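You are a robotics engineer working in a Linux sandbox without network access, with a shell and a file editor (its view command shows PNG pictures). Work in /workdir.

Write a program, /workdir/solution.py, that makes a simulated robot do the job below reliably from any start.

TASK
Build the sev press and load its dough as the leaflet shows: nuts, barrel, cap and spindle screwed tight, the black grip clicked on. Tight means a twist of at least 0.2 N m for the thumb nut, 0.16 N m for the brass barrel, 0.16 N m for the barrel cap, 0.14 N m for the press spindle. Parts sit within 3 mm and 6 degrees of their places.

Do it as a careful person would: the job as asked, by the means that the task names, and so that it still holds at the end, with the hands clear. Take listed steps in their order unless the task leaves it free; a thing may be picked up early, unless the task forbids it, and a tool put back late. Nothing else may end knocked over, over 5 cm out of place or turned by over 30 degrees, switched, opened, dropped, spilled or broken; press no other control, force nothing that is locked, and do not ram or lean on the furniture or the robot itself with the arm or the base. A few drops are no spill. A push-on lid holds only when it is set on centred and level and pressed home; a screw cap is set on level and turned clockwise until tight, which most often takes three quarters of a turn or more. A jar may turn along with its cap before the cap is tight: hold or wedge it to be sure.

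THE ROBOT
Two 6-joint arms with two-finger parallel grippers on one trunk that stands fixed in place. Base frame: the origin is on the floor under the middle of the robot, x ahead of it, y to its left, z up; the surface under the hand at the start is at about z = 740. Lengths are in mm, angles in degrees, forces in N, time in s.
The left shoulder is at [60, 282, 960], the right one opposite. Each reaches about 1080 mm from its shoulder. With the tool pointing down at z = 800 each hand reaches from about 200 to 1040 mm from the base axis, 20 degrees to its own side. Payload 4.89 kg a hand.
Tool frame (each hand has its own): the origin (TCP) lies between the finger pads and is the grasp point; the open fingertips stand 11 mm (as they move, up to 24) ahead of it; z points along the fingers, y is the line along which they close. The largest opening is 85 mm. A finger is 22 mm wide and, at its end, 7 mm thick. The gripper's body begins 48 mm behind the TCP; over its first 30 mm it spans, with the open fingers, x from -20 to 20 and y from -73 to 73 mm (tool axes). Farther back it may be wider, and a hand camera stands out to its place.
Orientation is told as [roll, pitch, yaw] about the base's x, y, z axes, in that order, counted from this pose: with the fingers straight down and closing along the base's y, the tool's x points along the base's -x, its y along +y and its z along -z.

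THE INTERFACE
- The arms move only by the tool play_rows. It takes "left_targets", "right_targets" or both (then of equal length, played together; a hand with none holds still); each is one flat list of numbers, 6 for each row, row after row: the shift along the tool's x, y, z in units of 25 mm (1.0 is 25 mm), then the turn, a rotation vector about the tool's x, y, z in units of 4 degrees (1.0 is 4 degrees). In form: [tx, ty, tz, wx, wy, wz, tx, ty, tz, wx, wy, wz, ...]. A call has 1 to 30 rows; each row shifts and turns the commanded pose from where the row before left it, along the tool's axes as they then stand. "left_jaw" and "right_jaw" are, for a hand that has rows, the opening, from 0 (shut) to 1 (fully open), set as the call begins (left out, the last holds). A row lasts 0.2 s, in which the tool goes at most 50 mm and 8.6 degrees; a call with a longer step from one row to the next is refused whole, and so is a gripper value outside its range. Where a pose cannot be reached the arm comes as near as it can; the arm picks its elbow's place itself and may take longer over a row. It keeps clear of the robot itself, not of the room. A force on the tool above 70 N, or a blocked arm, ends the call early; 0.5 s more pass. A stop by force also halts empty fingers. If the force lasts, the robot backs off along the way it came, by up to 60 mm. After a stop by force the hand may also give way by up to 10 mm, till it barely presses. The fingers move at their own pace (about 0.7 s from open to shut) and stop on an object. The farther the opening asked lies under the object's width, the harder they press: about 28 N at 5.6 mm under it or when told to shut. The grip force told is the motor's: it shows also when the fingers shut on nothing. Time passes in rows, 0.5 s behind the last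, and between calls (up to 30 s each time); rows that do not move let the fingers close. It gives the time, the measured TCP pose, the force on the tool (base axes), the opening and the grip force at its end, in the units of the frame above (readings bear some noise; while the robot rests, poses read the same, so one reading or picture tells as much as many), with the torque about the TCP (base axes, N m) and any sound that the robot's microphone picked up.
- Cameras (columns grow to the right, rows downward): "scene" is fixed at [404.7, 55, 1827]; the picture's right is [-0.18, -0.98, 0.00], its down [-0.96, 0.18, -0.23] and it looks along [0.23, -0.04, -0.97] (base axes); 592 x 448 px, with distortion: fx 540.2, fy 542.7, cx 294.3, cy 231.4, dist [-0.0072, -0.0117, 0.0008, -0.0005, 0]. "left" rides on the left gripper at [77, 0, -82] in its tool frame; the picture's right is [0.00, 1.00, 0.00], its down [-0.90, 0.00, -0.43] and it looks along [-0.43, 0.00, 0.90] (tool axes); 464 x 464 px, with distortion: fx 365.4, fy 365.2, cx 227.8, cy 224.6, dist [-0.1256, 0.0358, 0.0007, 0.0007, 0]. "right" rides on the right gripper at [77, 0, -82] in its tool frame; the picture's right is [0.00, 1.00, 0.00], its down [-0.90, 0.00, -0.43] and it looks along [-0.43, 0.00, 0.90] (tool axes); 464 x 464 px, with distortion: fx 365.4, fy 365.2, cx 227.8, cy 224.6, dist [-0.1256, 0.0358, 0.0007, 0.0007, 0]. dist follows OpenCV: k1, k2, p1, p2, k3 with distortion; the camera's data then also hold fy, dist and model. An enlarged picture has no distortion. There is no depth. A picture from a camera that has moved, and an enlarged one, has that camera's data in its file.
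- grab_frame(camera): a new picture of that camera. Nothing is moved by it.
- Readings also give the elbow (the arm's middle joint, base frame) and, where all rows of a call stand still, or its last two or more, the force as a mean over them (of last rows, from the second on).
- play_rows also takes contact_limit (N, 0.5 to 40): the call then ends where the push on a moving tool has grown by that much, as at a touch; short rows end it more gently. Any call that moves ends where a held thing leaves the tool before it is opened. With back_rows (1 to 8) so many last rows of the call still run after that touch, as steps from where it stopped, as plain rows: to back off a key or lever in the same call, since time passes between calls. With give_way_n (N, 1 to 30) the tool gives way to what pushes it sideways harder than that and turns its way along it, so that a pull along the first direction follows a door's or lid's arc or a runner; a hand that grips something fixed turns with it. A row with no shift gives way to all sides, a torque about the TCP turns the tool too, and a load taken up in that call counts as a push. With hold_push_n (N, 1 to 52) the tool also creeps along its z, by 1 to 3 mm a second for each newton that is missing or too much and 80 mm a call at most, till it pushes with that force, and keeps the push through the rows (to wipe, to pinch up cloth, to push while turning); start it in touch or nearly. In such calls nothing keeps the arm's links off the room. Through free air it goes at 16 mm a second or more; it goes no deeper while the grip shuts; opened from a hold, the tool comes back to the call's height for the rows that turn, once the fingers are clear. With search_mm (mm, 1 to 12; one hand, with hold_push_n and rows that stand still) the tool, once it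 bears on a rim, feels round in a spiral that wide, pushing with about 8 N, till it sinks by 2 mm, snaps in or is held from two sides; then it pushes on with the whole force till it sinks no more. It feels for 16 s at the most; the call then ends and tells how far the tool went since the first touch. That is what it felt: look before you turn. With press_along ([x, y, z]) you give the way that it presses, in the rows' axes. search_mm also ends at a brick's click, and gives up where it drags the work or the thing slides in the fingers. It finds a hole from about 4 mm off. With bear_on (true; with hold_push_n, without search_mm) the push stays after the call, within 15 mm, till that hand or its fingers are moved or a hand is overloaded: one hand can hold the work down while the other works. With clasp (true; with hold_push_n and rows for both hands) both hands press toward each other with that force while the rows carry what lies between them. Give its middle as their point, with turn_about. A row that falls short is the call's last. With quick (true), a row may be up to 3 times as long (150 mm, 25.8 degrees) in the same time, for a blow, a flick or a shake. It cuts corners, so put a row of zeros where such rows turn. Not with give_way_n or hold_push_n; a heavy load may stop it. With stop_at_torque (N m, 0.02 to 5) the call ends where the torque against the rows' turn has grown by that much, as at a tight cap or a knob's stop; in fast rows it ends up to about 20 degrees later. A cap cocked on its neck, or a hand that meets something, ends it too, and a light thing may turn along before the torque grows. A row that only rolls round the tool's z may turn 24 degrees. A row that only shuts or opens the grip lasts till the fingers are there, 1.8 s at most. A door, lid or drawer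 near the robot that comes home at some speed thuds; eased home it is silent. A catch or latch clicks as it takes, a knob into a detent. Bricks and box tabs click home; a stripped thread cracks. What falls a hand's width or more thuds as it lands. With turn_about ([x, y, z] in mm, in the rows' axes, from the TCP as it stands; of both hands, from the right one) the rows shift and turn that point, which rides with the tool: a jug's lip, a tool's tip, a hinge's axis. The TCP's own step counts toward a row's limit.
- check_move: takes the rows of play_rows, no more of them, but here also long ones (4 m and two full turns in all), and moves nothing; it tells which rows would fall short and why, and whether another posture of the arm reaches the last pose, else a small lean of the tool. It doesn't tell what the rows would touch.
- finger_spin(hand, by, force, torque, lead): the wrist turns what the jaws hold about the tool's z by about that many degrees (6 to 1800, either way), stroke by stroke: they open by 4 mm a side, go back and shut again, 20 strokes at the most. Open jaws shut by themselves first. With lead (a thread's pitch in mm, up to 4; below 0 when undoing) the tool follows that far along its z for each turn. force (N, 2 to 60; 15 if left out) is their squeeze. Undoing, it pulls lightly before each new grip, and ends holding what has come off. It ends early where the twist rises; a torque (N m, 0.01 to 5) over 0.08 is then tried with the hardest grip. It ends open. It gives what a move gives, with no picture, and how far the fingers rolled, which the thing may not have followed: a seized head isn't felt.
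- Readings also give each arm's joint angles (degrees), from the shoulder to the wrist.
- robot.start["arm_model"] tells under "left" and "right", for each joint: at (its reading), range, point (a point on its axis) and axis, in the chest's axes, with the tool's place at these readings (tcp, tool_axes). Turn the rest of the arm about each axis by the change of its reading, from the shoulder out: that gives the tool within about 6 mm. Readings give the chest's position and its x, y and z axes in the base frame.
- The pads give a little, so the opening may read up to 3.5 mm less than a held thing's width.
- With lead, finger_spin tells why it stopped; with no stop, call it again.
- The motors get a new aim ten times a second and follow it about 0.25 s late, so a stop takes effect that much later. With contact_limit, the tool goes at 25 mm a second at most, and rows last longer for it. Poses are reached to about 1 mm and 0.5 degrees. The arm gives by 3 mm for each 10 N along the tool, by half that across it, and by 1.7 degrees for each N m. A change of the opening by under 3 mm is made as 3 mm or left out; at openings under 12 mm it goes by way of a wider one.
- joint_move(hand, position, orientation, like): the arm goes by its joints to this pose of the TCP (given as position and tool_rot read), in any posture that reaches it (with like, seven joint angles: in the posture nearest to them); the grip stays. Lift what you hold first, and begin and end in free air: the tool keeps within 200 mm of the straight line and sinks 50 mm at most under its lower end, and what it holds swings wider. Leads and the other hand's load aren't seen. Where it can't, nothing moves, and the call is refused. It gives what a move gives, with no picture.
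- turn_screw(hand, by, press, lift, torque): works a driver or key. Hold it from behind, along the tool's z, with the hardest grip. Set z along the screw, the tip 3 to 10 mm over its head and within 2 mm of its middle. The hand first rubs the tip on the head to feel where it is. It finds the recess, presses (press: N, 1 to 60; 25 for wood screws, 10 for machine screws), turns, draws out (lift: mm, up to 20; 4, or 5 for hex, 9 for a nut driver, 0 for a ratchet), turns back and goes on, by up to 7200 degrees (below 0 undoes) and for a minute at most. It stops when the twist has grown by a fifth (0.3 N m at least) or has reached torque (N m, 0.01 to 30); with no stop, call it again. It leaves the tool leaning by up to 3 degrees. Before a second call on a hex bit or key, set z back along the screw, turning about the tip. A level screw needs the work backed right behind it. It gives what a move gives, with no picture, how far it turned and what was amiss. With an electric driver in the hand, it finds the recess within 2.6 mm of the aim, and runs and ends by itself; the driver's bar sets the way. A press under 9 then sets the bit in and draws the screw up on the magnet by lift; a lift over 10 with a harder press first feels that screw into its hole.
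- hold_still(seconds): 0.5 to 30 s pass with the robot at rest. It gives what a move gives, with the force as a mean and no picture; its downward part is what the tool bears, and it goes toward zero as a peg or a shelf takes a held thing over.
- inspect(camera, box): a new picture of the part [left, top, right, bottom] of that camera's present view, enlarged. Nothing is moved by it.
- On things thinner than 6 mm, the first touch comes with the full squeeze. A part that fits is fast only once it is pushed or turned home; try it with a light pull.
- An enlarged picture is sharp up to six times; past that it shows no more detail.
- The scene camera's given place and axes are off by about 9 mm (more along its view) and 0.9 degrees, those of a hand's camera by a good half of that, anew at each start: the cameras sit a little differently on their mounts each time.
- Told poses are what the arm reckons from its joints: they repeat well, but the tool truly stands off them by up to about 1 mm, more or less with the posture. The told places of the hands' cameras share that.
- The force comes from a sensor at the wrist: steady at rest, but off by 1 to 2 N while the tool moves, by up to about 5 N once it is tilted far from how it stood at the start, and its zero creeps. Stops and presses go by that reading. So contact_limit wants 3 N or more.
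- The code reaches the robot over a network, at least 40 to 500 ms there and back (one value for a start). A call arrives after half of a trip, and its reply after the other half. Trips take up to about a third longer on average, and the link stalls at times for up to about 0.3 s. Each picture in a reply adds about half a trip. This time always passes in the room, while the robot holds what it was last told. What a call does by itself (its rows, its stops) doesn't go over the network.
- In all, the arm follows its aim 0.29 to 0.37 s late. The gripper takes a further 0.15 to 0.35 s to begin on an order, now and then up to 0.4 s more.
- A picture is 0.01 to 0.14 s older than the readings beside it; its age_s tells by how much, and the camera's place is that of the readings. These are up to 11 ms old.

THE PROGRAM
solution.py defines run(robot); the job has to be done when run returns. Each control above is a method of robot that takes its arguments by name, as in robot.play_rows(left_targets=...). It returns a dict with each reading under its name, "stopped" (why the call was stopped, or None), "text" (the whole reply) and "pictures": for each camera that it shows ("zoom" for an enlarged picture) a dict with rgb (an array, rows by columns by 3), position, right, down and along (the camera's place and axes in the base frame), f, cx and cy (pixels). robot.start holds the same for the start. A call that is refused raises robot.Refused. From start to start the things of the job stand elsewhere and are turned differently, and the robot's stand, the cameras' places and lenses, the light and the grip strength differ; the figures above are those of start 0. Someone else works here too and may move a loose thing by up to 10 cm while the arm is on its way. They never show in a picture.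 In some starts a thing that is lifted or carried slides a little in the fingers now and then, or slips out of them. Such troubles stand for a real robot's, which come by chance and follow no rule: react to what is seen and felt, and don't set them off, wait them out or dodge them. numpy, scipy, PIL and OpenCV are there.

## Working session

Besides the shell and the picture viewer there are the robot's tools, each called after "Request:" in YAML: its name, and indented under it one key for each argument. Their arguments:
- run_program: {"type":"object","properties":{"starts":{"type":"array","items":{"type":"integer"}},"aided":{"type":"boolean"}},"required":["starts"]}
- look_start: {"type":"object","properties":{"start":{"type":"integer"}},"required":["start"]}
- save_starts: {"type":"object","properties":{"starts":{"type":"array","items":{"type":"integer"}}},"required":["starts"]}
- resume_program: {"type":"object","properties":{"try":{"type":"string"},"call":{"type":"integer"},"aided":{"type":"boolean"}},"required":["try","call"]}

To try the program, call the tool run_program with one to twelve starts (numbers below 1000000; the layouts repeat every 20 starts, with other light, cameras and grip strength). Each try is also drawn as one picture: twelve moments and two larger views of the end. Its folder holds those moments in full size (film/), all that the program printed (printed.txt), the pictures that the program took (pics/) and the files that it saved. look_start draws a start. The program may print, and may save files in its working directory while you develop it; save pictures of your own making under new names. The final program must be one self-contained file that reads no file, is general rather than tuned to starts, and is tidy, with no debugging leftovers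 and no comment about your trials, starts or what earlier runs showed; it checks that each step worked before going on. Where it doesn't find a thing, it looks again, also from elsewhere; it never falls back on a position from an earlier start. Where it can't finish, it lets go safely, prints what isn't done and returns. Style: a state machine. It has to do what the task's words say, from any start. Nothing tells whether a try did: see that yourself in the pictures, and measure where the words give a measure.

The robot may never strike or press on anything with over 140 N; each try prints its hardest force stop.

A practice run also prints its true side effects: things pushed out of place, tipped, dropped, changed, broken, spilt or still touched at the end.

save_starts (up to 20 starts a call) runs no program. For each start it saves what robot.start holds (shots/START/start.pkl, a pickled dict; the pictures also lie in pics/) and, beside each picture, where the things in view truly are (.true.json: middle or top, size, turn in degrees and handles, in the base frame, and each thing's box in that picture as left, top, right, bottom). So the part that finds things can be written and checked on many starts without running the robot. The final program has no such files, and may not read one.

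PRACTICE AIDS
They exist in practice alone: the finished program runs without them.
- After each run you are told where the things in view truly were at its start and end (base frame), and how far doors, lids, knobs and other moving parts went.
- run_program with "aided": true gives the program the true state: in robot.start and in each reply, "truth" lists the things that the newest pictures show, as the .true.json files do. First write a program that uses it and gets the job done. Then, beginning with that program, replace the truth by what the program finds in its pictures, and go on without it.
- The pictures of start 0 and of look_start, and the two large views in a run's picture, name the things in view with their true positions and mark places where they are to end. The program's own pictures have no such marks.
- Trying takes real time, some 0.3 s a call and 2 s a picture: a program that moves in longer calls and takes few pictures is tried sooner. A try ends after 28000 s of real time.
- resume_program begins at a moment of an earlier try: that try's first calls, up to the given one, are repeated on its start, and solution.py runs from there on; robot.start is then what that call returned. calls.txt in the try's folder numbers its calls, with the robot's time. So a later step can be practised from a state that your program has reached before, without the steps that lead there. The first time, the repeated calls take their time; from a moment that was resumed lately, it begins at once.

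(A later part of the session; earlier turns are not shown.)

Request:
run_program:
  starts: [121,122,123,126,128,130,131,135,137,139]
  aided: true

```text
start 121: the program ran to its end; ended at 1407 s after 680 calls; force stops 0; side effects: none; picture: runs/026_start121/film.png
truly, at the start (base frame, mm): press base middle [753.0, 146.0, 774.0], turned -88.0 degrees; catch dish middle [815.0, 310.0, 761.0], turned -90.0 degrees; leg sleeve middle [683.0, 310.0, 770.0], turned 170.0 degrees; leg sleeve middle [720.0, 323.0, 770.0], turned 148.0 degrees; leg sleeve middle [847.0, 374.0, 770.0], turned -102.0 degrees; three-armed cradle middle [691.0, 516.0, 756.0], turned -12.0 degrees; steel die middle [611.0, -56.0, 755.0], turned -47.0 degrees; dough roll middle [747.0, -254.0, 768.0], turned 178.0 degrees; white piston middle [725.0, -45.0, 760.0], turned -90.0 degrees; thumb nut middle [613.0, 246.0, 752.0], turned 4.0 degrees; thumb nut middle [625.0, 350.0, 756.0], turned -90.0 degrees; thumb nut middle [625.0, 410.0, 756.0], turned -90.0 degrees; brass barrel middle [875.0, -158.0, 780.0], turned -134.0 degrees; barrel cap middle [651.0, -148.0, 759.0], turned 88.0 degrees; press spindle middle [854.0, -31.0, 759.0], turned -21.0 degrees; black hand grip middle [460.0, -164.0, 753.0], turned 49.0 degrees
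truly, at the end (base frame, mm): press base middle [753.0, 145.0, 774.0], turned -89.0 degrees; catch dish middle [753.0, 145.0, 764.0], turned -87.0 degrees; leg sleeve middle [812.0, 146.0, 773.0], turned 144.0 degrees; leg sleeve middle [723.0, 93.0, 773.0], turned 76.0 degrees; leg sleeve middle [722.0, 197.0, 773.0], turned -68.0 degrees; three-armed cradle middle [745.0, 158.0, 801.0], turned 31.0 degrees; steel die middle [752.0, 145.0, 808.0], turned -35.0 degrees; dough roll middle [747.0, 141.0, 828.0], turned -115.0 degrees; white piston middle [698.0, 110.0, 763.0], turned -77.0 degrees; thumb nut middle [813.0, 147.0, 809.0], turned 88.0 degrees; thumb nut middle [722.0, 197.0, 809.0], turned -103.0 degrees; thumb nut middle [724.0, 93.0, 809.0], turned -121.0 degrees; brass barrel middle [571.0, 138.0, 771.0], turned 26.0 degrees; barrel cap middle [551.0, 174.0, 769.0], turned 85.0 degrees; press spindle middle [854.0, -31.0, 760.0], turned -22.0 degrees; black hand grip middle [460.0, -164.0, 753.0], turned 49.0 degrees
faults [('sleeve', ['drop']), ('cradle', ['flip', 'drop']), ('barrel', ['drop']), ('cap', ['drop'])]
leg sleeve: injected drop
cradle: injected drop
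brass barrel: injected drop
brass barrel: something lies on the spot for it
barrel cap: injected drop
barrel cap: the part does not show in the fingers
barrel cap: the part does not show in the fingers
barrel cap: the part does not show in the fingers
barrel cap: the part does not show in the fingers
barrel cap: the part does not show in the fingers
barrel cap: the part does not show in the fingers
barrel cap: the part does not show in the fingers
barrel cap: the part does not show in the fingers
barrel cap: the part does not show in the fingers
barrel cap: the part does not show in the fingers
barrel cap: the part does not show in the fingers
barrel cap: the part does not show in the fingers
Not done: barrel cap, press spindle, black hand grip
time 1406.3 calls 680

start 122: the program ran to its end; ended at 1538 s after 711 calls; force stops 0; side effects: none; picture: runs/026_start122/film.png
truly, at the start (base frame, mm): press base middle [638.0, 153.0, 774.0], turned -87.0 degrees; catch dish middle [692.0, 313.0, 761.0], turned 34.0 degrees; leg sleeve middle [587.0, 284.0, 770.0], turned -89.0 degrees; leg sleeve middle [558.0, 456.0, 770.0], turned 138.0 degrees; leg sleeve middle [614.0, 437.0, 770.0], turned 21.0 degrees; three-armed cradle middle [722.0, 470.0, 760.0], turned -114.0 degrees; steel die middle [490.0, -24.0, 753.0], turned -50.0 degrees; dough roll middle [609.0, -247.0, 768.0], turned 87.0 degrees; white piston middle [606.0, -44.0, 760.0], turned 140.0 degrees; thumb nut middle [527.0, 283.0, 756.0], turned -89.0 degrees; thumb nut middle [526.0, 343.0, 756.0], turned -89.0 degrees; thumb nut middle [514.0, 434.0, 756.0], turned -53.0 degrees; brass barrel middle [685.0, -227.0, 782.0], turned -153.0 degrees; barrel cap middle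 [540.0, -135.0, 759.0], turned -90.0 degrees; press spindle middle [720.0, -45.0, 783.0], turned -90.0 degrees; black hand grip middle [380.0, -166.0, 753.0], turned 109.0 degrees
truly, at the end (base frame, mm): press base middle [638.0, 153.0, 774.0], turned -87.0 degrees; catch dish middle [638.0, 153.0, 764.0], turned 42.0 degrees; leg sleeve middle [611.0, 100.0, 773.0], turned -118.0 degrees; leg sleeve middle [605.0, 203.0, 773.0], turned 152.0 degrees; leg sleeve middle [698.0, 155.0, 773.0], turned -26.0 degrees; three-armed cradle middle [653.0, 154.0, 801.0], turned -87.0 degrees; thumb nut middle [698.0, 156.0, 809.0], turned -148.0 degrees; thumb nut middle [611.0, 99.0, 809.0], turned -99.0 degrees; thumb nut middle [605.0, 203.0, 809.0], turned -86.0 degrees; brass barrel middle [638.0, 153.0, 835.0], turned -112.0 degrees; barrel cap middle [638.0, 153.0, 871.0], turned -64.0 degrees; black hand grip middle [638.0, 153.0, 937.0], turned 124.0 degrees; yellow t-shirt middle [583.0, -490.0, 772.0], its own corners (two of the hem, then the upper outer ends) [[504.0, -495.0, 741.0], [576.0, -487.0, 741.0], [632.0, -589.0, 741.0], [528.0, -413.0, 741.0]], the middle of its top edge [667.0, -514.0, 745.0], 21% lying open; leg board middle [630.0, 390.0, 748.0], turned -89.0 degrees; blue napkin middle [591.0, 718.0, 765.0], its own corners [[550.0, 726.0, 741.0], [588.0, 828.0, 741.0], [542.0, 737.0, 789.0], [657.0, 594.0, 743.0]], 21% lying open
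faults [('cradle', ['drop']), ('die', ['drop']), ('spindle', ['drop'])]
cradle: injected drop
thumb nut: a move was stopped (stopped in row 5 (left hand): the held thing left the tool; the commanded pose is now the measured one)
thumb nut: a move was stopped (stopped in row 5 (left hand): the held thing left the tool; the commanded pose is now the measured one)
steel die: injected drop
white piston: it is not where it was seen
press spindle: injected drop
The press is built and loaded.
time 1537.7 calls 711

start 123: the program ran to its end; ended at 1696 s after 880 calls; force stops 0; side effects: none; picture: runs/026_start123/film.png
truly, at the start (base frame, mm): press base middle [688.0, 155.0, 774.0], turned -4.0 degrees; catch dish middle [736.0, 317.0, 761.0], turned 144.0 degrees; leg sleeve middle [635.0, 290.0, 770.0], turned -90.0 degrees; leg sleeve middle [661.0, 507.0, 770.0], turned -95.0 degrees; leg sleeve middle [614.0, 392.0, 770.0], turned 154.0 degrees; three-armed cradle middle [772.0, 473.0, 762.0], turned 114.0 degrees; steel die middle [540.0, -27.0, 754.0], turned 52.0 degrees; dough roll middle [761.0, -155.0, 768.0], turned -171.0 degrees; white piston middle [624.0, -25.0, 760.0], turned -10.0 degrees; thumb nut middle [575.0, 290.0, 756.0], turned -90.0 degrees; thumb nut middle [575.0, 350.0, 756.0], turned -90.0 degrees; thumb nut middle [575.0, 410.0, 756.0], turned -90.0 degrees; brass barrel middle [783.0, -228.0, 782.0], turned 78.0 degrees; barrel cap middle [577.0, -120.0, 759.0], turned 65.0 degrees; press spindle middle [703.0, -289.0, 750.0], turned -88.0 degrees; black hand grip middle [449.0, -247.0, 753.0], turned -105.0 degrees
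truly, at the end (base frame, mm): press base middle [689.0, 152.0, 774.0], turned 84.0 degrees; catch dish middle [688.0, 153.0, 764.0], turned -171.0 degrees; leg sleeve middle [630.0, 159.0, 773.0], turned -10.0 degrees; leg sleeve middle [724.0, 200.0, 773.0], turned -32.0 degrees; leg sleeve middle [714.0, 97.0, 773.0], turned -152.0 degrees; three-armed cradle middle [695.0, 139.0, 801.0], turned -156.0 degrees; white piston middle [248.0, 81.0, 760.0], turned 141.0 degrees; thumb nut middle [630.0, 159.0, 809.0], turned -19.0 degrees; thumb nut middle [725.0, 201.0, 809.0], turned -12.0 degrees; thumb nut middle [714.0, 97.0, 809.0], turned -37.0 degrees; brass barrel middle [689.0, 153.0, 836.0], turned -39.0 degrees; barrel cap middle [577.0, -122.0, 759.0], turned 64.0 degrees; press spindle middle [703.0, -289.0, 750.0], turned -88.0 degrees; black hand grip middle [449.0, -247.0, 753.0], turned -105.0 degrees; yellow t-shirt middle [633.0, -490.0, 772.0], its own corners (two of the hem, then the upper outer ends) [[554.0, -495.0, 741.0], [626.0, -487.0, 741.0], [682.0, -589.0, 741.0], [578.0, -413.0, 741.0]], the middle of its top edge [717.0, -513.0, 745.0], 21% lying open; leg board middle [680.0, 395.0, 748.0], turned -90.0 degrees
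faults [('barrel', ['drop']), ('piston', ['drop']), ('spindle', ['drop']), ('grip', ['drop'])]
thumb nut: it did not come up with the hand
brass barrel: injected drop
white piston: injected drop
white piston: it is not where it was seen
white piston: it is not where it was seen
white piston: it is not where it was seen
white piston: it is not where it was seen
white piston: it is not where it was seen
white piston: it is not where it was seen
white piston: it is not where it was seen
white piston: it is not where it was seen
white piston: it is not where it was seen
white piston: it is not where it was seen
white piston: it is not where it was seen
Not done: white piston, barrel cap, press spindle, black hand grip
time 1696.2 calls 880

start 126: the program ran to its end; ended at 1340 s after 661 calls; force stops 0; side effects: none; picture: runs/026_start126/film.png
truly, at the start (base frame, mm): press base middle [739.0, 143.0, 774.0], turned -18.0 degrees; catch dish middle [815.0, 310.0, 761.0], turned -90.0 degrees; leg sleeve middle [748.0, 562.0, 748.0], turned 1.0 degrees; leg sleeve middle [711.0, 390.0, 770.0], turned -10.0 degrees; leg sleeve middle [702.0, 513.0, 770.0], turned -75.0 degrees; three-armed cradle middle [795.0, 445.0, 764.0], turned -90.0 degrees; steel die middle [635.0, -45.0, 755.0], turned -90.0 degrees; dough roll middle [775.0, -256.0, 768.0], turned 59.0 degrees; white piston middle [725.0, -45.0, 760.0], turned -90.0 degrees; thumb nut middle [625.0, 290.0, 756.0], turned -90.0 degrees; thumb nut middle [625.0, 350.0, 756.0], turned -90.0 degrees; thumb nut middle [627.0, 476.0, 756.0], turned 118.0 degrees; brass barrel middle [809.0, -137.0, 782.0], turned -84.0 degrees; barrel cap middle [640.0, -135.0, 759.0], turned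 -90.0 degrees; press spindle middle [827.0, 60.0, 751.0], turned -61.0 degrees; black hand grip middle [547.0, -140.0, 753.0], turned -28.0 degrees
truly, at the end (base frame, mm): press base middle [738.0, 143.0, 774.0], turned -18.0 degrees; catch dish middle [739.0, 144.0, 764.0], turned -83.0 degrees; leg sleeve middle [779.0, 98.0, 773.0], turned -142.0 degrees; leg sleeve middle [680.0, 130.0, 773.0], turned -34.0 degrees; leg sleeve middle [756.0, 200.0, 773.0], turned -96.0 degrees; three-armed cradle middle [748.0, 132.0, 801.0], turned -138.0 degrees; thumb nut middle [757.0, 200.0, 809.0], turned -8.0 degrees; thumb nut middle [779.0, 99.0, 809.0], turned -124.0 degrees; thumb nut middle [680.0, 130.0, 809.0], turned 137.0 degrees; brass barrel middle [738.0, 143.0, 835.0], turned -58.0 degrees; barrel cap middle [738.0, 143.0, 871.0], turned -120.0 degrees; press spindle middle [738.0, 143.0, 900.0], turned 44.0 degrees; black hand grip middle [738.0, 143.0, 937.0], turned -3.0 degrees; yellow t-shirt middle [683.0, -491.0, 772.0], its own corners (two of the hem, then the upper outer ends) [[604.0, -495.0, 741.0], [676.0, -487.0, 741.0], [732.0, -589.0, 741.0], [628.0, -414.0, 741.0]], the middle of its top edge [767.0, -514.0, 745.0], 21% lying open; leg board middle [730.0, 395.0, 748.0], turned -90.0 degrees
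faults [('nut', ['drop']), ('cap', ['drop'])]
thumb nut: it is not where it was seen
thumb nut: injected drop
barrel cap: injected drop
The press is built and loaded.
time 1340.0 calls 661

start 128: the program ran to its end; ended at 1232 s after 622 calls; force stops 0; side effects: none; picture: runs/026_start128/film.png
truly, at the start (base frame, mm): press base middle [667.0, 21.0, 774.0], turned -102.0 degrees; catch dish middle [765.0, 224.0, 761.0], turned -86.0 degrees; leg sleeve middle [637.0, 195.0, 770.0], turned -86.0 degrees; leg sleeve middle [638.0, 374.0, 770.0], turned 0.0 degrees; leg sleeve middle [701.0, 268.0, 770.0], turned 93.0 degrees; three-armed cradle middle [759.0, 401.0, 762.0], turned -148.0 degrees; steel die middle [602.0, -138.0, 755.0], turned -100.0 degrees; dough roll middle [659.0, -222.0, 768.0], turned -157.0 degrees; white piston middle [675.0, -145.0, 760.0], turned -90.0 degrees; thumb nut middle [588.0, 170.0, 756.0], turned 78.0 degrees; thumb nut middle [573.0, 251.0, 756.0], turned -86.0 degrees; thumb nut middle [537.0, 351.0, 756.0], turned 84.0 degrees; brass barrel middle [807.0, -305.0, 782.0], turned 21.0 degrees; barrel cap middle [557.0, -225.0, 759.0], turned 41.0 degrees; press spindle middle [770.0, -145.0, 783.0], turned -90.0 degrees; black hand grip middle [460.0, -347.0, 753.0], turned -29.0 degrees
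truly, at the end (base frame, mm): press base middle [667.0, 21.0, 774.0], turned -102.0 degrees; catch dish middle [660.0, 11.0, 767.0], turned -92.0 degrees; leg sleeve middle [647.0, 78.0, 773.0], turned -94.0 degrees; leg sleeve middle [627.0, -24.0, 773.0], turned -34.0 degrees; leg sleeve middle [726.0, 9.0, 773.0], turned 66.0 degrees; three-armed cradle middle [657.0, 10.0, 801.0], turned 139.0 degrees; thumb nut middle [648.0, 78.0, 809.0], turned 65.0 degrees; thumb nut middle [726.0, 9.0, 809.0], turned 109.0 degrees; thumb nut middle [627.0, -24.0, 809.0], turned 42.0 degrees; brass barrel middle [667.0, 21.0, 836.0], turned 55.0 degrees; barrel cap middle [667.0, 21.0, 871.0], turned 65.0 degrees; black hand grip middle [667.0, 21.0, 937.0], turned 3.0 degrees; yellow t-shirt middle [633.0, -591.0, 772.0], its own corners (two of the hem, then the upper outer ends) [[554.0, -595.0, 741.0], [626.0, -587.0, 741.0], [682.0, -689.0, 741.0], [578.0, -514.0, 741.0]], the middle of its top edge [717.0, -614.0, 745.0], 21% lying open; blue napkin middle [642.0, 618.0, 765.0], its own corners [[600.0, 626.0, 741.0], [638.0, 728.0, 741.0], [592.0, 637.0, 789.0], [707.0, 494.0, 743.0]], 21% lying open; leg board middle [675.0, 303.0, 748.0], turned -86.0 degrees
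faults [('dish', ['drop']), ('nut', ['drop'])]
catch dish: injected drop
cradle: a move was stopped (stopped in row 17 (left hand): the held thing left the tool; the commanded pose is now the measured one)
thumb nut: injected drop
The press is built and loaded.
time 1231.9 calls 622

start 130: the program ran to its end; ended at 367 s after 214 calls; force stops 0; side effects: none; picture: runs/026_start130/film.png
truly, at the start (base frame, mm): press base middle [750.0, 98.0, 774.0], turned -87.0 degrees; catch dish middle [815.0, 260.0, 761.0], turned -90.0 degrees; leg sleeve middle [676.0, 255.0, 770.0], turned 160.0 degrees; leg sleeve middle [750.0, 267.0, 770.0], turned 38.0 degrees; leg sleeve middle [678.0, 301.0, 770.0], turned 94.0 degrees; three-armed cradle middle [824.0, 412.0, 761.0], turned -128.0 degrees; steel die middle [604.0, -97.0, 755.0], turned -38.0 degrees; dough roll middle [909.0, -182.0, 759.0], turned -88.0 degrees; white piston middle [803.0, -37.0, 756.0], turned 17.0 degrees; thumb nut middle [625.0, 240.0, 756.0], turned -90.0 degrees; thumb nut middle [625.0, 300.0, 756.0], turned -90.0 degrees; thumb nut middle [625.0, 342.0, 756.0], turned -21.0 degrees; brass barrel middle [676.0, -263.0, 782.0], turned 87.0 degrees; barrel cap middle [640.0, -185.0, 759.0], turned -90.0 degrees; press spindle middle [767.0, -96.0, 760.0], turned 36.0 degrees; black hand grip middle [561.0, -223.0, 753.0], turned 88.0 degrees
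truly, at the end (base frame, mm): press base middle [750.0, 98.0, 774.0], turned -87.0 degrees; catch dish middle [750.0, 97.0, 764.0], turned -80.0 degrees; leg sleeve middle [810.0, 101.0, 773.0], turned 145.0 degrees; leg sleeve middle [723.0, 44.0, 773.0], turned 16.0 degrees; leg sleeve middle [718.0, 147.0, 773.0], turned 117.0 degrees; three-armed cradle middle [492.0, 83.0, 747.0], turned -179.0 degrees; steel die middle [604.0, -97.0, 755.0], turned -38.0 degrees; dough roll middle [909.0, -182.0, 759.0], turned -88.0 degrees; white piston middle [803.0, -37.0, 756.0], turned 17.0 degrees; thumb nut middle [625.0, 240.0, 756.0], turned -90.0 degrees; thumb nut middle [625.0, 300.0, 756.0], turned -90.0 degrees; thumb nut middle [625.0, 342.0, 756.0], turned -21.0 degrees; brass barrel middle [676.0, -263.0, 782.0], turned 87.0 degrees; barrel cap middle [640.0, -185.0, 759.0], turned -90.0 degrees; press spindle middle [767.0, -96.0, 760.0], turned 36.0 degrees; black hand grip middle [561.0, -223.0, 753.0], turned 88.0 degrees
faults [('cradle', ['flip']), ('nut', ['drop']), ('barrel', ['drop']), ('roll', ['drop']), ('cap', ['drop'])]
cradle: there is no free way for the hand
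cradle: there is no free way for the hand
cradle: there is no free way for the hand
cradle: there is no free way for the hand
cradle: there is no free way for the hand
cradle: there is no free way for the hand
cradle: there is no free way for the hand
cradle: there is no free way for the hand
cradle: there is no free way for the hand
cradle: there is no free way for the hand
cradle: there is no free way for the hand
Not done: cradle, thumb nut, thumb nut, thumb nut, steel die, brass barrel, dough roll, white piston, barrel cap, press spindle, black hand grip
time 367.4 calls 214

start 131: the program ran to its end; ended at 1257 s after 655 calls; force stops 0; side effects: none; picture: runs/026_start131/film.png
truly, at the start (base frame, mm): press base middle [707.0, 81.0, 774.0], turned 45.0 degrees; catch dish middle [815.0, 260.0, 761.0], turned -90.0 degrees; leg sleeve middle [628.0, 431.0, 770.0], turned -9.0 degrees; leg sleeve middle [769.0, 335.0, 770.0], turned 175.0 degrees; leg sleeve middle [681.0, 393.0, 770.0], turned 66.0 degrees; three-armed cradle middle [819.0, 449.0, 762.0], turned 62.0 degrees; steel die middle [618.0, -88.0, 755.0], turned -16.0 degrees; dough roll middle [711.0, -192.0, 768.0], turned 74.0 degrees; white piston middle [739.0, -98.0, 760.0], turned -72.0 degrees; thumb nut middle [625.0, 240.0, 756.0], turned -90.0 degrees; thumb nut middle [625.0, 300.0, 756.0], turned -90.0 degrees; thumb nut middle [729.0, 253.0, 756.0], turned -41.0 degrees; brass barrel middle [659.0, -282.0, 782.0], turned -138.0 degrees; barrel cap middle [640.0, -185.0, 759.0], turned -90.0 degrees; press spindle middle [849.0, -66.0, 760.0], turned -79.0 degrees; black hand grip middle [538.0, -250.0, 753.0], turned -34.0 degrees
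truly, at the end (base frame, mm): press base middle [707.0, 81.0, 774.0], turned 45.0 degrees; catch dish middle [707.0, 81.0, 764.0], turned -130.0 degrees; leg sleeve middle [765.0, 95.0, 773.0], turned 20.0 degrees; leg sleeve middle [691.0, 23.0, 773.0], turned 157.0 degrees; leg sleeve middle [665.0, 123.0, 773.0], turned -17.0 degrees; three-armed cradle middle [696.0, 92.0, 801.0], turned 45.0 degrees; steel die middle [706.0, 81.0, 808.0], turned -11.0 degrees; white piston middle [707.0, 81.0, 854.0], turned -51.0 degrees; thumb nut middle [691.0, 23.0, 809.0], turned -104.0 degrees; thumb nut middle [765.0, 96.0, 809.0], turned -105.0 degrees; thumb nut middle [665.0, 123.0, 809.0], turned -59.0 degrees; brass barrel middle [707.0, 81.0, 836.0], turned -108.0 degrees; barrel cap middle [707.0, 81.0, 872.0], turned -62.0 degrees; black hand grip middle [707.0, 81.0, 937.0], turned -135.0 degrees; yellow t-shirt middle [683.0, -541.0, 772.0], its own corners (two of the hem, then the upper outer ends) [[604.0, -545.0, 741.0], [676.0, -537.0, 741.0], [732.0, -639.0, 741.0], [628.0, -464.0, 741.0]], the middle of its top edge [767.0, -564.0, 745.0], 21% lying open; blue napkin middle [692.0, 668.0, 765.0], its own corners [[650.0, 676.0, 741.0], [688.0, 778.0, 741.0], [642.0, 687.0, 789.0], [757.0, 544.0, 743.0]], 21% lying open
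faults [('roll', ['drop']), ('grip', ['flip', 'drop'])]
dough roll: injected drop
black hand grip: injected drop
The press is built and loaded.
time 1256.5 calls 655

start 135: the program ran to its end; ended at 1598 s after 757 calls; force stops 0; side effects: none; picture: runs/026_start135/film.png
truly, at the start (base frame, mm): press base middle [708.0, 114.0, 774.0], turned -91.0 degrees; catch dish middle [765.0, 260.0, 761.0], turned -90.0 degrees; leg sleeve middle [652.0, 245.0, 770.0], turned -168.0 degrees; leg sleeve middle [614.0, 439.0, 770.0], turned -152.0 degrees; leg sleeve middle [589.0, 394.0, 770.0], turned -176.0 degrees; three-armed cradle middle [794.0, 415.0, 759.0], turned 18.0 degrees; steel die middle [548.0, -88.0, 755.0], turned -1.0 degrees; dough roll middle [752.0, -204.0, 768.0], turned -110.0 degrees; white piston middle [675.0, -95.0, 760.0], turned -90.0 degrees; thumb nut middle [586.0, 222.0, 756.0], turned 44.0 degrees; thumb nut middle [575.0, 300.0, 756.0], turned -90.0 degrees; thumb nut middle [518.0, 378.0, 747.0], turned 64.0 degrees; brass barrel middle [772.0, -299.0, 782.0], turned 179.0 degrees; barrel cap middle [565.0, -190.0, 759.0], turned 169.0 degrees; press spindle middle [610.0, -56.0, 757.0], turned 76.0 degrees; black hand grip middle [450.0, -231.0, 753.0], turned 11.0 degrees
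truly, at the end (base frame, mm): press base middle [708.0, 114.0, 774.0], turned -91.0 degrees; catch dish middle [708.0, 114.0, 764.0], turned 67.0 degrees; leg sleeve middle [677.0, 63.0, 773.0], turned 163.0 degrees; leg sleeve middle [768.0, 113.0, 773.0], turned 161.0 degrees; leg sleeve middle [679.0, 166.0, 773.0], turned -159.0 degrees; three-armed cradle middle [700.0, 127.0, 801.0], turned 28.0 degrees; thumb nut middle [676.0, 63.0, 809.0], turned 16.0 degrees; thumb nut middle [768.0, 113.0, 809.0], turned -106.0 degrees; thumb nut middle [679.0, 167.0, 809.0], turned 74.0 degrees; brass barrel middle [707.0, 114.0, 836.0], turned -142.0 degrees; barrel cap middle [707.0, 114.0, 872.0], turned -169.0 degrees; black hand grip middle [707.0, 114.0, 937.0], turned 29.0 degrees; yellow t-shirt middle [633.0, -541.0, 772.0], its own corners (two of the hem, then the upper outer ends) [[554.0, -545.0, 741.0], [626.0, -537.0, 741.0], [682.0, -639.0, 741.0], [578.0, -464.0, 741.0]], the middle of its top edge [717.0, -564.0, 745.0], 21% lying open; blue napkin middle [642.0, 668.0, 765.0], its own corners [[600.0, 676.0, 741.0], [638.0, 778.0, 741.0], [592.0, 687.0, 789.0], [707.0, 544.0, 743.0]], 21% lying open; leg board middle [680.0, 345.0, 748.0], turned -90.0 degrees
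faults [('dish', ['flip', 'drop']), ('cradle', ['drop']), ('piston', ['drop']), ('spindle', ['drop'])]
catch dish: injected drop
cradle: injected drop
white piston: injected drop
press spindle: injected drop
press spindle: it is not where it was seen
The press is built and loaded.
time 1598.0 calls 757

start 137: the program ran to its end; ended at 2005 s after 1107 calls; force stops 0; side effects: none; picture: runs/026_start137/film.png
truly, at the start (base frame, mm): press base middle [704.0, 32.0, 774.0], turned 165.0 degrees; catch dish middle [765.0, 210.0, 761.0], turned -90.0 degrees; leg sleeve middle [651.0, 428.0, 770.0], turned 115.0 degrees; leg sleeve middle [586.0, 376.0, 770.0], turned -165.0 degrees; leg sleeve middle [667.0, 244.0, 770.0], turned 125.0 degrees; three-armed cradle middle [788.0, 393.0, 760.0], turned -124.0 degrees; steel die middle [604.0, -150.0, 755.0], turned 153.0 degrees; dough roll middle [761.0, -355.0, 768.0], turned 86.0 degrees; white piston middle [675.0, -145.0, 760.0], turned -90.0 degrees; thumb nut middle [575.0, 190.0, 756.0], turned -90.0 degrees; thumb nut middle [575.0, 250.0, 756.0], turned -90.0 degrees; thumb nut middle [575.0, 310.0, 756.0], turned -90.0 degrees; brass barrel middle [615.0, -350.0, 782.0], turned 100.0 degrees; barrel cap middle [590.0, -235.0, 759.0], turned -90.0 degrees; press spindle middle [736.0, -134.0, 760.0], turned 33.0 degrees; black hand grip middle [441.0, -245.0, 753.0], turned -24.0 degrees
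truly, at the end (base frame, mm): 
faults [('cradle', ['drop']), ('die', ['drop']), ('barrel', ['drop']), ('piston', ['drop']), ('cap', ['drop']), ('grip', ['drop'])]
cradle: injected drop
steel die: injected drop
brass barrel: injected drop
white piston: injected drop
barrel cap: injected drop
barrel cap: it did not come up with the hand
Not done: barrel cap, press spindle, black hand grip
time 2004.5 calls 1107

start 139: the program ran to its end; ended at 2651 s after 1344 calls; force stops 0; side effects: none; picture: runs/026_start139/film.png
truly, at the start (base frame, mm): press base middle [738.0, -40.0, 774.0], turned -80.0 degrees; catch dish middle [815.0, 160.0, 761.0], turned -90.0 degrees; leg sleeve middle [723.0, 147.0, 770.0], turned -158.0 degrees; leg sleeve middle [748.0, 220.0, 770.0], turned 81.0 degrees; leg sleeve middle [647.0, 333.0, 770.0], turned -164.0 degrees; three-armed cradle middle [823.0, 350.0, 762.0], turned -173.0 degrees; steel die middle [658.0, -207.0, 755.0], turned 111.0 degrees; dough roll middle [807.0, -371.0, 768.0], turned 46.0 degrees; white piston middle [725.0, -195.0, 760.0], turned -90.0 degrees; thumb nut middle [621.0, 119.0, 756.0], turned 21.0 degrees; thumb nut middle [625.0, 200.0, 756.0], turned -90.0 degrees; thumb nut middle [625.0, 260.0, 756.0], turned -90.0 degrees; brass barrel middle [729.0, -322.0, 782.0], turned 102.0 degrees; barrel cap middle [640.0, -285.0, 759.0], turned -90.0 degrees; press spindle middle [796.0, -200.0, 759.0], turned 151.0 degrees; black hand grip middle [522.0, -388.0, 753.0], turned -19.0 degrees
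truly, at the end (base frame, mm): press base middle [738.0, -41.0, 774.0], turned -80.0 degrees; catch dish middle [738.0, -41.0, 764.0], turned -133.0 degrees; leg sleeve middle [797.0, -30.0, 773.0], turned -164.0 degrees; leg sleeve middle [717.0, -97.0, 773.0], turned 61.0 degrees; leg sleeve middle [700.0, 5.0, 773.0], turned 115.0 degrees; three-armed cradle middle [733.0, -55.0, 801.0], turned 160.0 degrees; thumb nut middle [797.0, -30.0, 809.0], turned 4.0 degrees; thumb nut middle [718.0, -97.0, 809.0], turned -109.0 degrees; thumb nut middle [699.0, 5.0, 809.0], turned -125.0 degrees; brass barrel middle [738.0, -41.0, 836.0], turned -158.0 degrees; barrel cap middle [738.0, -41.0, 875.0], turned 99.0 degrees; press spindle middle [541.0, -41.0, 750.0], turned -56.0 degrees; black hand grip middle [522.0, -388.0, 753.0], turned -19.0 degrees; blue napkin middle [692.0, 568.0, 765.0], its own corners [[650.0, 576.0, 741.0], [688.0, 678.0, 741.0], [642.0, 587.0, 789.0], [757.0, 444.0, 743.0]], 21% lying open; yellow t-shirt middle [683.0, -641.0, 772.0], its own corners (two of the hem, then the upper outer ends) [[604.0, -645.0, 741.0], [676.0, -637.0, 741.0], [732.0, -739.0, 741.0], [628.0, -564.0, 741.0]], the middle of its top edge [767.0, -664.0, 745.0], 21% lying open
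faults [('barrel', ['drop']), ('cap', ['flip', 'drop']), ('spindle', ['drop'])]
brass barrel: injected drop
brass barrel: it is not where it was seen
brass barrel: it is not where it was seen
brass barrel: it is not where it was seen
barrel cap: injected drop
press spindle: injected drop
press spindle: it did not come up with the hand
press spindle: it did not come up with the hand
press spindle: it did not come up with the hand
press spindle: it did not come up with the hand
press spindle: it is not where it was seen
Not done: press spindle, black hand grip
time 2650.7 calls 1344
```

```bash
cd /workdir
cat lg.sh; grep -n "FAULT\|SETBACK\|^# next_step" runs/026_start121/log.txt | cut -c1-110 | sed -n '8,40p'
```

```text
#!/bin/bash
# lg.sh DIR FROM TO : log lines between two call numbers
awk -v a=$2 -v b=$3 '/^   [0-9]+ t/{n=$1} /^#/{match($0,/call[0-9]+/);n=substr($0,RSTART+4,RLENGTH-4)} n+0>=a && n+0<=b && !/^    [a-z]/' /workdir/runs/$1/log.txt | sed 's/stopped in row//; s/; the commanded.*//; s/the force on the tool changed by as much.*/touch/; s/(right hand)//; s/(left hand)//; s/, /,/g' | cut -c1-${4:-210}
280:  FAULT drop at 20/23
284:  SETBACK injected drop
356:# next_step cradle call261 t511.9
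412:# next_step thumb nut call308 t615.3
466:# next_step thumb nut call353 t713.7
540:# next_step thumb nut call412 t836.9
571:# next_step steel die call435 t874.7
586:  FAULT drop at 21/21
590:  SETBACK injected drop
598:  SETBACK something lies on the spot for it
682:# next_step brass barrel call516 t1037.5
735:# next_step dough roll call559 t1115.4
765:# next_step white piston call581 t1150.2
780:  FAULT drop at 13/13
784:  SETBACK injected drop
842:  SETBACK the part does not show in the fingers
849:  SETBACK the part does not show in the fingers
856:  SETBACK the part does not show in the fingers
863:  SETBACK the part does not show in the fingers
870:  SETBACK the part does not show in the fingers
877:  SETBACK the part does not show in the fingers
884:  SETBACK the part does not show in the fingers
891:  SETBACK the part does not show in the fingers
898:  SETBACK the part does not show in the fingers
905:  SETBACK the part does not show in the fingers
912:  SETBACK the part does not show in the fingers
919:  SETBACK the part does not show in the fingers
925:  SETBACK the part does not show in the fingers
```

```bash
cd /workdir && ./lg.sh 026_start121 446 545 175 | cut -c1-175 | grep -v " n[0-9]* jaw=85" | head -120
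```

```text
   446 t902.7 r n1 jaw=57.8 p[538.9,138.0,823.3] r[0.0,-9.8,60.1] F[-0.5,-1.4,-0.1] T[0.19,-0.06,-0.01] w58.3 g0.1   
   447 t904.8 r n1 jaw=0 p[539.0,137.9,823.3] r[0.1,-9.8,60.1] F[-0.1,-1.2,0.4] T[0.16,-0.02,-0.01] w48.5 g30.9   
  SETBACK injected drop
# recover brass barrel call447 t904.8
   448 t907.1 r n7 contact=8 p[538.8,138.4,843.5] r[0.0,-9.8,60.1] F[-0.2,-1.0,-2.8] T[0.15,-0.03,-0.02] w48.5 g30.7   
# set_down brass barrel call448 t907.1
   449 t908.3 r n1  p[538.9,138.3,823.1] r[-0.1,-10.0,60.2] F[-0.5,-1.4,-0.2] T[0.2,0.05,-0.01] w48.5 g30.8   
  > see_load.fit v[450] brass barrel sc0.18 su-30 p[540.1,140.0,764.2] tilt0.2 yaw30.2 TRUE [541.0,141.0,773.0] tilt0 z[740.0,806.0]
  > see_load.best_fit v[450] brass barrel sc0.30 su-2 p[541.6,141.3,754.6] tilt0.4 yaw31.2 TRUE [541.0,141.0,773.0] tilt0 z[740.0,806.0]
   451 t910.6 r n7 contact=4 p[538.9,138.5,823.1] r[-0.2,-10.0,59.7] F[-0.2,-0.6,-2.7] T[0.09,-0.02,-0.02] w48.5 g30.3 STOP  3 : touch
  SETBACK something lies on the spot for it
# recover brass barrel call451 t910.6
   452 t912.9 r n7 contact=8 p[538.8,138.4,842.9] r[-0.2,-10.0,59.7] F[-0.4,-1.0,-2.7] T[0.15,-0.04,-0.02] w48.5 g29.9   
# set_down brass barrel call452 t912.9
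   453 t916.5 r n13  p[458.1,276.7,834.7] r[0.2,-10.1,60.1] F[-0.4,-1.0,-1.7] T[0.13,-0.03,-0.02] w48.5 g30.4   
  > see_load.fit v[454] brass barrel sc0.26 su-6 p[460.4,279.9,766.2] tilt0.3 yaw31.2 TRUE [460.0,280.0,785.0] tilt0 z[752.0,818.0]
  > see_load.best_fit v[454] brass barrel sc0.77 su115 p[460.0,279.5,752.4] tilt0.4 yaw29.9 TRUE [460.0,280.0,785.0] tilt0 z[752.0,818.0]
   455 t919.5 r n6 contact=4 p[457.1,277.7,823.1] r[0.2,-10.1,60.1] F[-0.5,-1.3,-1.1] T[0.16,-0.05,-0.01] w48.5 g30.3 STOP  6 : touch
   456 t921.0 r n1 jaw=61.5 p[457.1,277.7,823.2] r[0.2,-10.1,60.1] F[-0.5,-1.2,0.7] T[0.14,-0.05,-0.01] w61.9 g0.1   
   457 t922.5 r n3  p[454.4,271.7,857.6] r[0.2,-10.1,60.1] F[0.0,-1.0,-0.7] T[0.15,0.0,-0.02] w61.9 g0.1   
# survey brass barrel call457 t922.5
   459 t929.2 l n7  p[428.0,169.9,1075.0] r[0.2,11.8,-0.1] F[-0.2,-0.1,-0.5] T[0.01,0.01,-0.02] w85.1 g0.0   
   459 t929.2 r n7  p[429.3,-330.7,1073.8] r[-0.3,12.3,-0.2] F[0.4,-0.3,1.1] T[0.05,0.0,0.03] w85.1 g0.1   
   462 t931.6 l n3  p[539.2,169.9,1075.0] r[-0.3,12.3,-0.2] F[0.1,-1.6,-0.3] T[0.21,0.03,-0.05] w85.1 g0.1   
   462 t931.6 r n3  p[538.8,-329.7,1074.7] r[-0.1,12.0,-0.2] F[0.2,-0.2,0.7] T[0.03,0.0,0.02] w85.1 g0.1   
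   465 t934.0 l n3  p[658.8,171.0,1074.8] r[0.1,12.2,0.4] F[-0.8,-1.1,-0.7] T[0.13,-0.09,-0.05] w85.1 g0.1   
   465 t934.0 r n3  p[658.3,-329.4,1075.7] r[0.3,12.0,0.4] F[-0.2,-0.1,1.3] T[0.04,-0.07,0.0] w85.1 g0.2   
   468 t937.2 l n3  p[787.8,169.9,1074.7] r[0.1,11.9,-0.1] F[-0.5,-1.0,-0.2] T[0.13,-0.08,-0.03] w85.1 g0.1   
   468 t937.2 r n3  p[787.8,-330.1,1075.3] r[0.0,12.3,-0.1] F[0.4,-0.3,0.5] T[0.05,0.02,0.0] w85.1 g0.0   
   471 t940.9 l n6  p[788.7,430.0,1074.8] r[-0.1,11.9,-0.2] F[0.0,-0.6,-0.9] T[0.08,0.02,-0.02] w85.1 g0.1   
   471 t940.9 r n6  p[750.0,-71.3,1072.6] r[-0.2,11.6,-0.2] F[-0.7,-0.1,0.8] T[0.02,-0.14,0.01] w85.1 g0.1   
   474 t943.4 l n3  p[657.8,429.8,1074.5] r[-0.1,11.8,-0.1] F[-0.1,-1.5,-0.6] T[0.19,0.0,-0.05] w85.1 g0.1   
   474 t943.4 r n3  p[657.7,-69.9,1075.4] r[0.2,12.0,0.4] F[0.5,-0.2,0.7] T[0.04,0.02,0.0] w85.1 g0.0   
   477 t946.6 l n3  p[539.8,428.9,1074.5] r[0.1,12.3,0.4] F[-0.4,-0.7,-0.8] T[0.09,-0.05,-0.04] w85.1 g0.1   
   477 t946.6 r n3  p[539.3,-69.1,1074.2] r[0.2,12.1,-0.2] F[0.8,-0.8,0.6] T[0.12,0.07,-0.01] w85.1 g0.0   
   480 t949.1 l n3  p[428.0,430.7,1074.5] r[0.1,11.7,0.0] F[0.6,-1.0,-0.8] T[0.14,0.08,-0.03] w85.1 g0.0   
   480 t949.1 r n3  p[427.7,-70.7,1075.2] r[-0.2,11.8,-0.3] F[0.1,-0.9,0.6] T[0.14,-0.01,-0.02] w85.1 g0.3   
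  found 
# locate brass barrel call482 t949.1
  > locate.recognise v[485,487] brass barrel sc0.78 su236 p[459.2,280.3,739.8] tilt0.1 yaw-0.0 TRUE [459.0,281.0,773.0] tilt0 z[740.0,805.0]
# pick brass barrel call487 t978.3
  > grasp tool0 lean0 Band(width=49.4,height=48,depth=10) pad[ 0.   0.  10.9] open63
   488 t981.2 l n1 jaw=63.4 p[458.7,280.6,834.3] r[-0.1,0.1,145.7] F[-0.5,-1.1,-0.1] T[0.14,-0.08,0.02] w63.3 g0.0   
  > pick.fit v[485,487,489] brass barrel sc0.79 su355 p[459.2,280.4,739.9] tilt0.2 yaw130.4 TRUE [459.0,281.0,773.0] tilt0 z[740.0,805.0]
  > pick.fit v[489] brass barrel sc0.76 su124 p[459.2,280.5,739.8] tilt0.4 yaw130.4 TRUE [459.0,281.0,773.0] tilt0 z[740.0,805.0]
   490 t984.8 l n11 contact=4 p[459.2,280.2,797.9] r[-0.1,0.1,145.2] F[-0.9,-0.9,0.0] T[0.12,-0.13,0.03] w63.3 g0.1   
   491 t985.9 l n1  p[458.8,280.3,799.1] r[-0.1,0.1,145.2] F[-0.6,-1.2,-0.1] T[0.16,-0.09,0.01] w63.3 g0.0   
   492 t988.2 l n1 jaw=0 p[459.0,280.3,799.3] r[0.2,0.1,145.2] F[-0.8,-0.6,-0.3] T[0.07,-0.07,0.03] w49.2 g30.9   
   493 t990.0 l n4  p[458.7,280.2,827.3] r[0.2,0.1,145.2] F[-0.4,-1.1,-2.9] T[0.14,-0.07,-0.01] w49.2 g31.0   
# fit_part brass barrel call493 t990.0
   494 t993.9 l n14  p[752.8,147.4,915.9] r[0.0,0.3,136.5] F[-0.9,-1.0,-1.7] T[0.12,-0.14,0.01] w49.2 g30.6   
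  > see_load.fit v[495] brass barrel sc0.69 su94 p[752.8,147.0,856.6] tilt0.2 yaw121.5 TRUE [753.0,147.0,889.0] tilt0 z[856.0,922.0]
  > see_load.best_fit v[495] brass barrel sc0.69 su94 p[752.7,147.0,856.5] tilt0.2 yaw121.4 TRUE [753.0,147.0,889.0] tilt0 z[856.0,922.0]
  > see_press.best_fit v[496,495] press sc0.63 su347 p[752.8,145.1,740.2] tilt0.1 yaw31.4 TRUE [753.0,145.0,774.0] tilt0 z[740.0,808.0]
  > see_seat.fit v[495] cradle sc0.52 su56 p[752.8,144.9,794.2] tilt0.0 yaw31.3 TRUE [745.0,158.0,801.0] tilt0 z[794.0,808.0]
   497 t998.7 l n3  p[753.6,145.4,879.1] r[0.0,0.3,136.5] F[-0.3,-1.3,-2.4] T[0.16,-0.05,0.02] w49.2 g30.4   
   498 t999.8 l n1  p[752.5,144.9,879.6] r[0.0,0.3,136.5] F[-0.2,-0.9,-2.0] T[0.1,-0.04,0.02] w49.2 g31.0   
   499 t1000.9 l n1  p[752.5,144.9,880.2] r[0.3,-0.4,136.5] F[-0.3,-1.2,-2.3] T[0.16,-0.06,0.01] w49.2 g30.3   
   500 t1003.0 l n6 contact=4 p[753.0,145.2,867.3] r[0.2,0.2,136.5] F[-0.5,-1.2,-2.3] T[0.1,0.04,0.03] w48.8 g30.6 STOP  6 : touch
# start_thread brass barrel call500 t1003.0
   501 t1006.6 l n13 hold=3.5 p[752.2,144.8,866.8] r[-0.2,0.0,46.6] F[-5.9,0.8,1.5] T[0.17,-0.02,0.05] w48.8 g30.2   
   502 t1009.1 l n12 contact=6 p[752.2,144.9,866.8] r[-0.1,0.2,46.6] F[-3.6,-2.1,-3.0] T[0.16,-0.02,0.05] w48.8 g30.1 STOP  9 : touch
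   503 t1010.6 l n1 jaw=58.8 p[753.4,144.4,866.9] r[-0.1,0.2,46.6] F[-0.6,-0.9,-0.6] T[0.11,-0.08,0.01] w58.3 g0.1   
# screw brass barrel call503 t1010.6
   504 t1012.7 l n6  p[753.0,145.3,866.9] r[0.0,0.2,151.7] F[-0.6,-1.1,-0.2] T[0.14,-0.09,0.02] w58.3 g0.1   
   505 t1014.8 l n1 jaw=0 p[753.0,145.2,866.9] r[0.0,0.2,151.5] F[-0.4,-0.9,2.4] T[0.13,-0.03,0.01] w49.2 g30.6   
   506 t1019.1 l n14 hold=3 stop=0.18 p[753.1,145.4,864.5] r[0.0,0.2,-174.8] F[-0.1,-0.6,2.3] T[0.04,0.0,0.05] w49.2 g30.9   
   507 t1020.6 l n1 jaw=59.4 p[752.8,145.5,863.8] r[0.0,0.2,-174.4] F[-0.1,-1.2,-0.5] T[0.16,-0.03,0.03] w60.0 g0.2   
   508 t1024.5 l n15  p[753.0,144.6,864.1] r[0.1,-0.1,151.7] F[-0.4,-0.6,-0.9] T[0.06,-0.08,0.01] w60.0 g0.0   
   509 t1026.7 l n1 jaw=0 p[753.1,145.1,864.4] r[-0.1,0.0,151.6] F[0.4,-0.5,-1.0] T[0.08,0.02,0.0] w48.5 g30.0   
   510 t1031.7 l n22 hold=3 stop=0.18 p[753.0,145.8,862.3] r[0.0,0.0,-140.0] F[-0.5,-0.2,-0.1] T[0.06,-0.05,-0.23] w48.5 g30.7 STOP  19 : the torque grew by the amount asked
   511 t1032.8 l n1  p[753.1,145.7,862.2] r[0.0,0.0,-145.6] F[-0.2,-1.3,-0.6] T[0.14,-0.06,0.32] w48.5 g30.7   
   512 t1034.3 l n1 jaw=59.4 p[753.1,145.7,862.2] r[0.0,0.0,-146.3] F[-0.3,-1.4,-0.6] T[0.17,-0.06,0.03] w60.0 g0.0   
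   513 t1035.8 l n3  p[752.6,145.7,897.4] r[0.0,0.0,-146.3] F[0.0,-1.1,-0.6] T[0.14,-0.02,-0.01] w60.0 g0.0   
# check brass barrel call513 t1035.8
  > see_press.best_fit v[516] press sc0.65 su199 p[752.7,145.2,740.3] tilt0.0 yaw31.4 TRUE [753.0,145.0,774.0] tilt0 z[740.0,808.0]
  > see_seated.best_fit v[515] brass barrel sc0.73 su116 p[752.5,145.1,803.0] tilt0.2 yaw31.4 TRUE [753.0,145.0,836.0] tilt0 z[803.0,868.0]
# next_step brass barrel call516 t1037.5
# locate dough roll call516 t1037.5
  > locate.recognise v[519,521] dough roll sc0.84 su156 p[747.0,-254.5,789.3] tilt179.9 yaw180.0 TRUE [747.0,-254.0,768.0] tilt0 z[749.0,787.0]
# pick dough roll call521 t1050.1
  > grasp None
  > grasp tool0 lean0 Band(width=38,height=30,depth=6) pad[ 0.   0.  16.7] open52
   522 t1053.1 r n1 jaw=52 p[747.2,-254.0,833.2] r[0.2,0.0,-63.1] F[0.2,-1.1,-0.1] T[0.16,0.01,-0.01] w52.1 g0.0   
  > pick.fit v[519,521,523] dough roll sc0.82 su216 p[747.2,-254.2,751.1] tilt0.2 yaw-168.0 TRUE [747.0,-254.0,768.0] tilt0 z[749.0,787.0]
  > pick.fit v[523] dough roll sc0.67 su66 p[747.3,-253.8,750.9] tilt0.3 yaw-168.0 TRUE [747.0,-254.0,768.0] tilt0 z[749.0,787.0]
   524 t1056.7 r n11 contact=4 p[746.8,-254.1,798.4] r[0.1,0.1,-63.1] F[0.1,-0.8,0.3] T[0.1,0.0,0.01] w52.1 g0.0   
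   525 t1058.3 r n1 jaw=41 p[746.8,-254.1,798.5] r[0.1,0.1,-63.1] F[0.1,-0.9,0.2] T[0.11,0.0,0.01] w41.2 g0.1   
   526 t1060.0 r n1 jaw=34.5 p[746.9,-254.2,798.9] r[0.1,0.1,-63.1] F[0.6,-0.9,1.2] T[0.11,0.06,0.0] w35.1 g2.6   
   527 t1061.1 r n1  p[746.8,-254.2,798.9] r[0.1,0.1,-63.1] F[0.8,-1.1,1.3] T[0.13,0.07,0.0] w35.1 g2.5   
   528 t1062.8 r n4  p[746.9,-254.1,826.4] r[0.2,0.1,-63.1] F[-0.2,-0.5,-1.2] T[0.06,-0.03,-0.02] w35.1 g2.4   
# set_down dough roll call528 t1062.8
   529 t1068.1 r n21  p[559.4,139.0,811.5] r[-0.3,0.1,-29.8] F[0.0,-0.6,0.2] T[0.08,-0.02,0.0] w35.1 g2.1   
   531 t1071.5 r n9 contact=4 p[559.7,140.5,787.2] r[0.1,-0.1,-29.7] F[-0.4,-0.2,0.7] T[0.01,-0.06,0.01] w35.1 g1.7 STOP  9 : touch
   532 t1073.0 r n1 jaw=48.1 p[559.7,140.6,787.3] r[0.1,-0.1,-29.7] F[-0.4,-0.4,0.8] T[0.05,-0.06,0.02] w48.1 g0.1   
   533 t1074.5 r n3  p[559.2,140.2,822.8] r[0.1,-0.1,-29.7] F[0.2,-1.2,-0.6] T[0.16,0.0,-0.01] w48.1 g0.1   
# locate dough roll call533 t1074.5
  > locate.recognise v[536,538] dough roll sc0.70 su123 p[559.8,139.9,779.4] tilt179.9 yaw180.0 TRUE [560.0,140.0,759.0] tilt0 z[740.0,778.0]
# pick dough roll call538 t1084.4
  > grasp tool0 lean0 Band(width=38,height=30,depth=6) pad[ 0.   0.  16.7] open52
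   539 t1087.0 l n2 jaw=52 p[559.9,139.7,823.0] r[-0.5,-0.2,125.5] F[-0.7,-1.1,0.5] T[0.14,-0.11,0.03] w52.1 g0.0   
  > pick.fit v[536,538,540] dough roll sc0.74 su189 p[560.0,140.0,741.5] tilt0.1 yaw-54.1 TRUE [560.0,140.0,759.0] tilt0 z[740.0,778.0]
  > pick.fit v[540] dough roll sc0.72 su72 p[560.2,139.9,741.6] tilt0.2 yaw-54.1 TRUE [560.0,140.0,759.0] tilt0 z[740.0,778.0]
   541 t1090.6 l n11 contact=4 p[559.6,139.8,789.0] r[0.2,0.1,126.1] F[-0.4,-1.2,-0.5] T[0.17,-0.07,0.03] w52.1 g0.0   
   542 t1091.7 l n1  p[561.0,140.2,788.4] r[0.1,-0.3,126.1] F[-0.3,-0.8,0.1] T[0.08,-0.05,0.01] w52.1 g0.0   
   543 t1092.8 l n1  p[559.8,139.6,788.1] r[0.1,-0.3,125.6] F[0.1,-0.6,-0.8] T[0.08,0.01,0.01] w52.1 g0.0   
   544 t1094.1 l n1 jaw=41 p[559.9,139.6,788.1] r[0.1,-0.3,125.6] F[0.1,-0.8,-0.6] T[0.09,0.02,0.02] w41.2 g0.0   
   545 t1095.6 l n1 jaw=34.5 p[559.9,139.6,788.3] r[0.1,-0.3,125.6] F[0.4,-0.8,-0.1] T[0.09,0.03,0.01] w35.1 g2.0   
```

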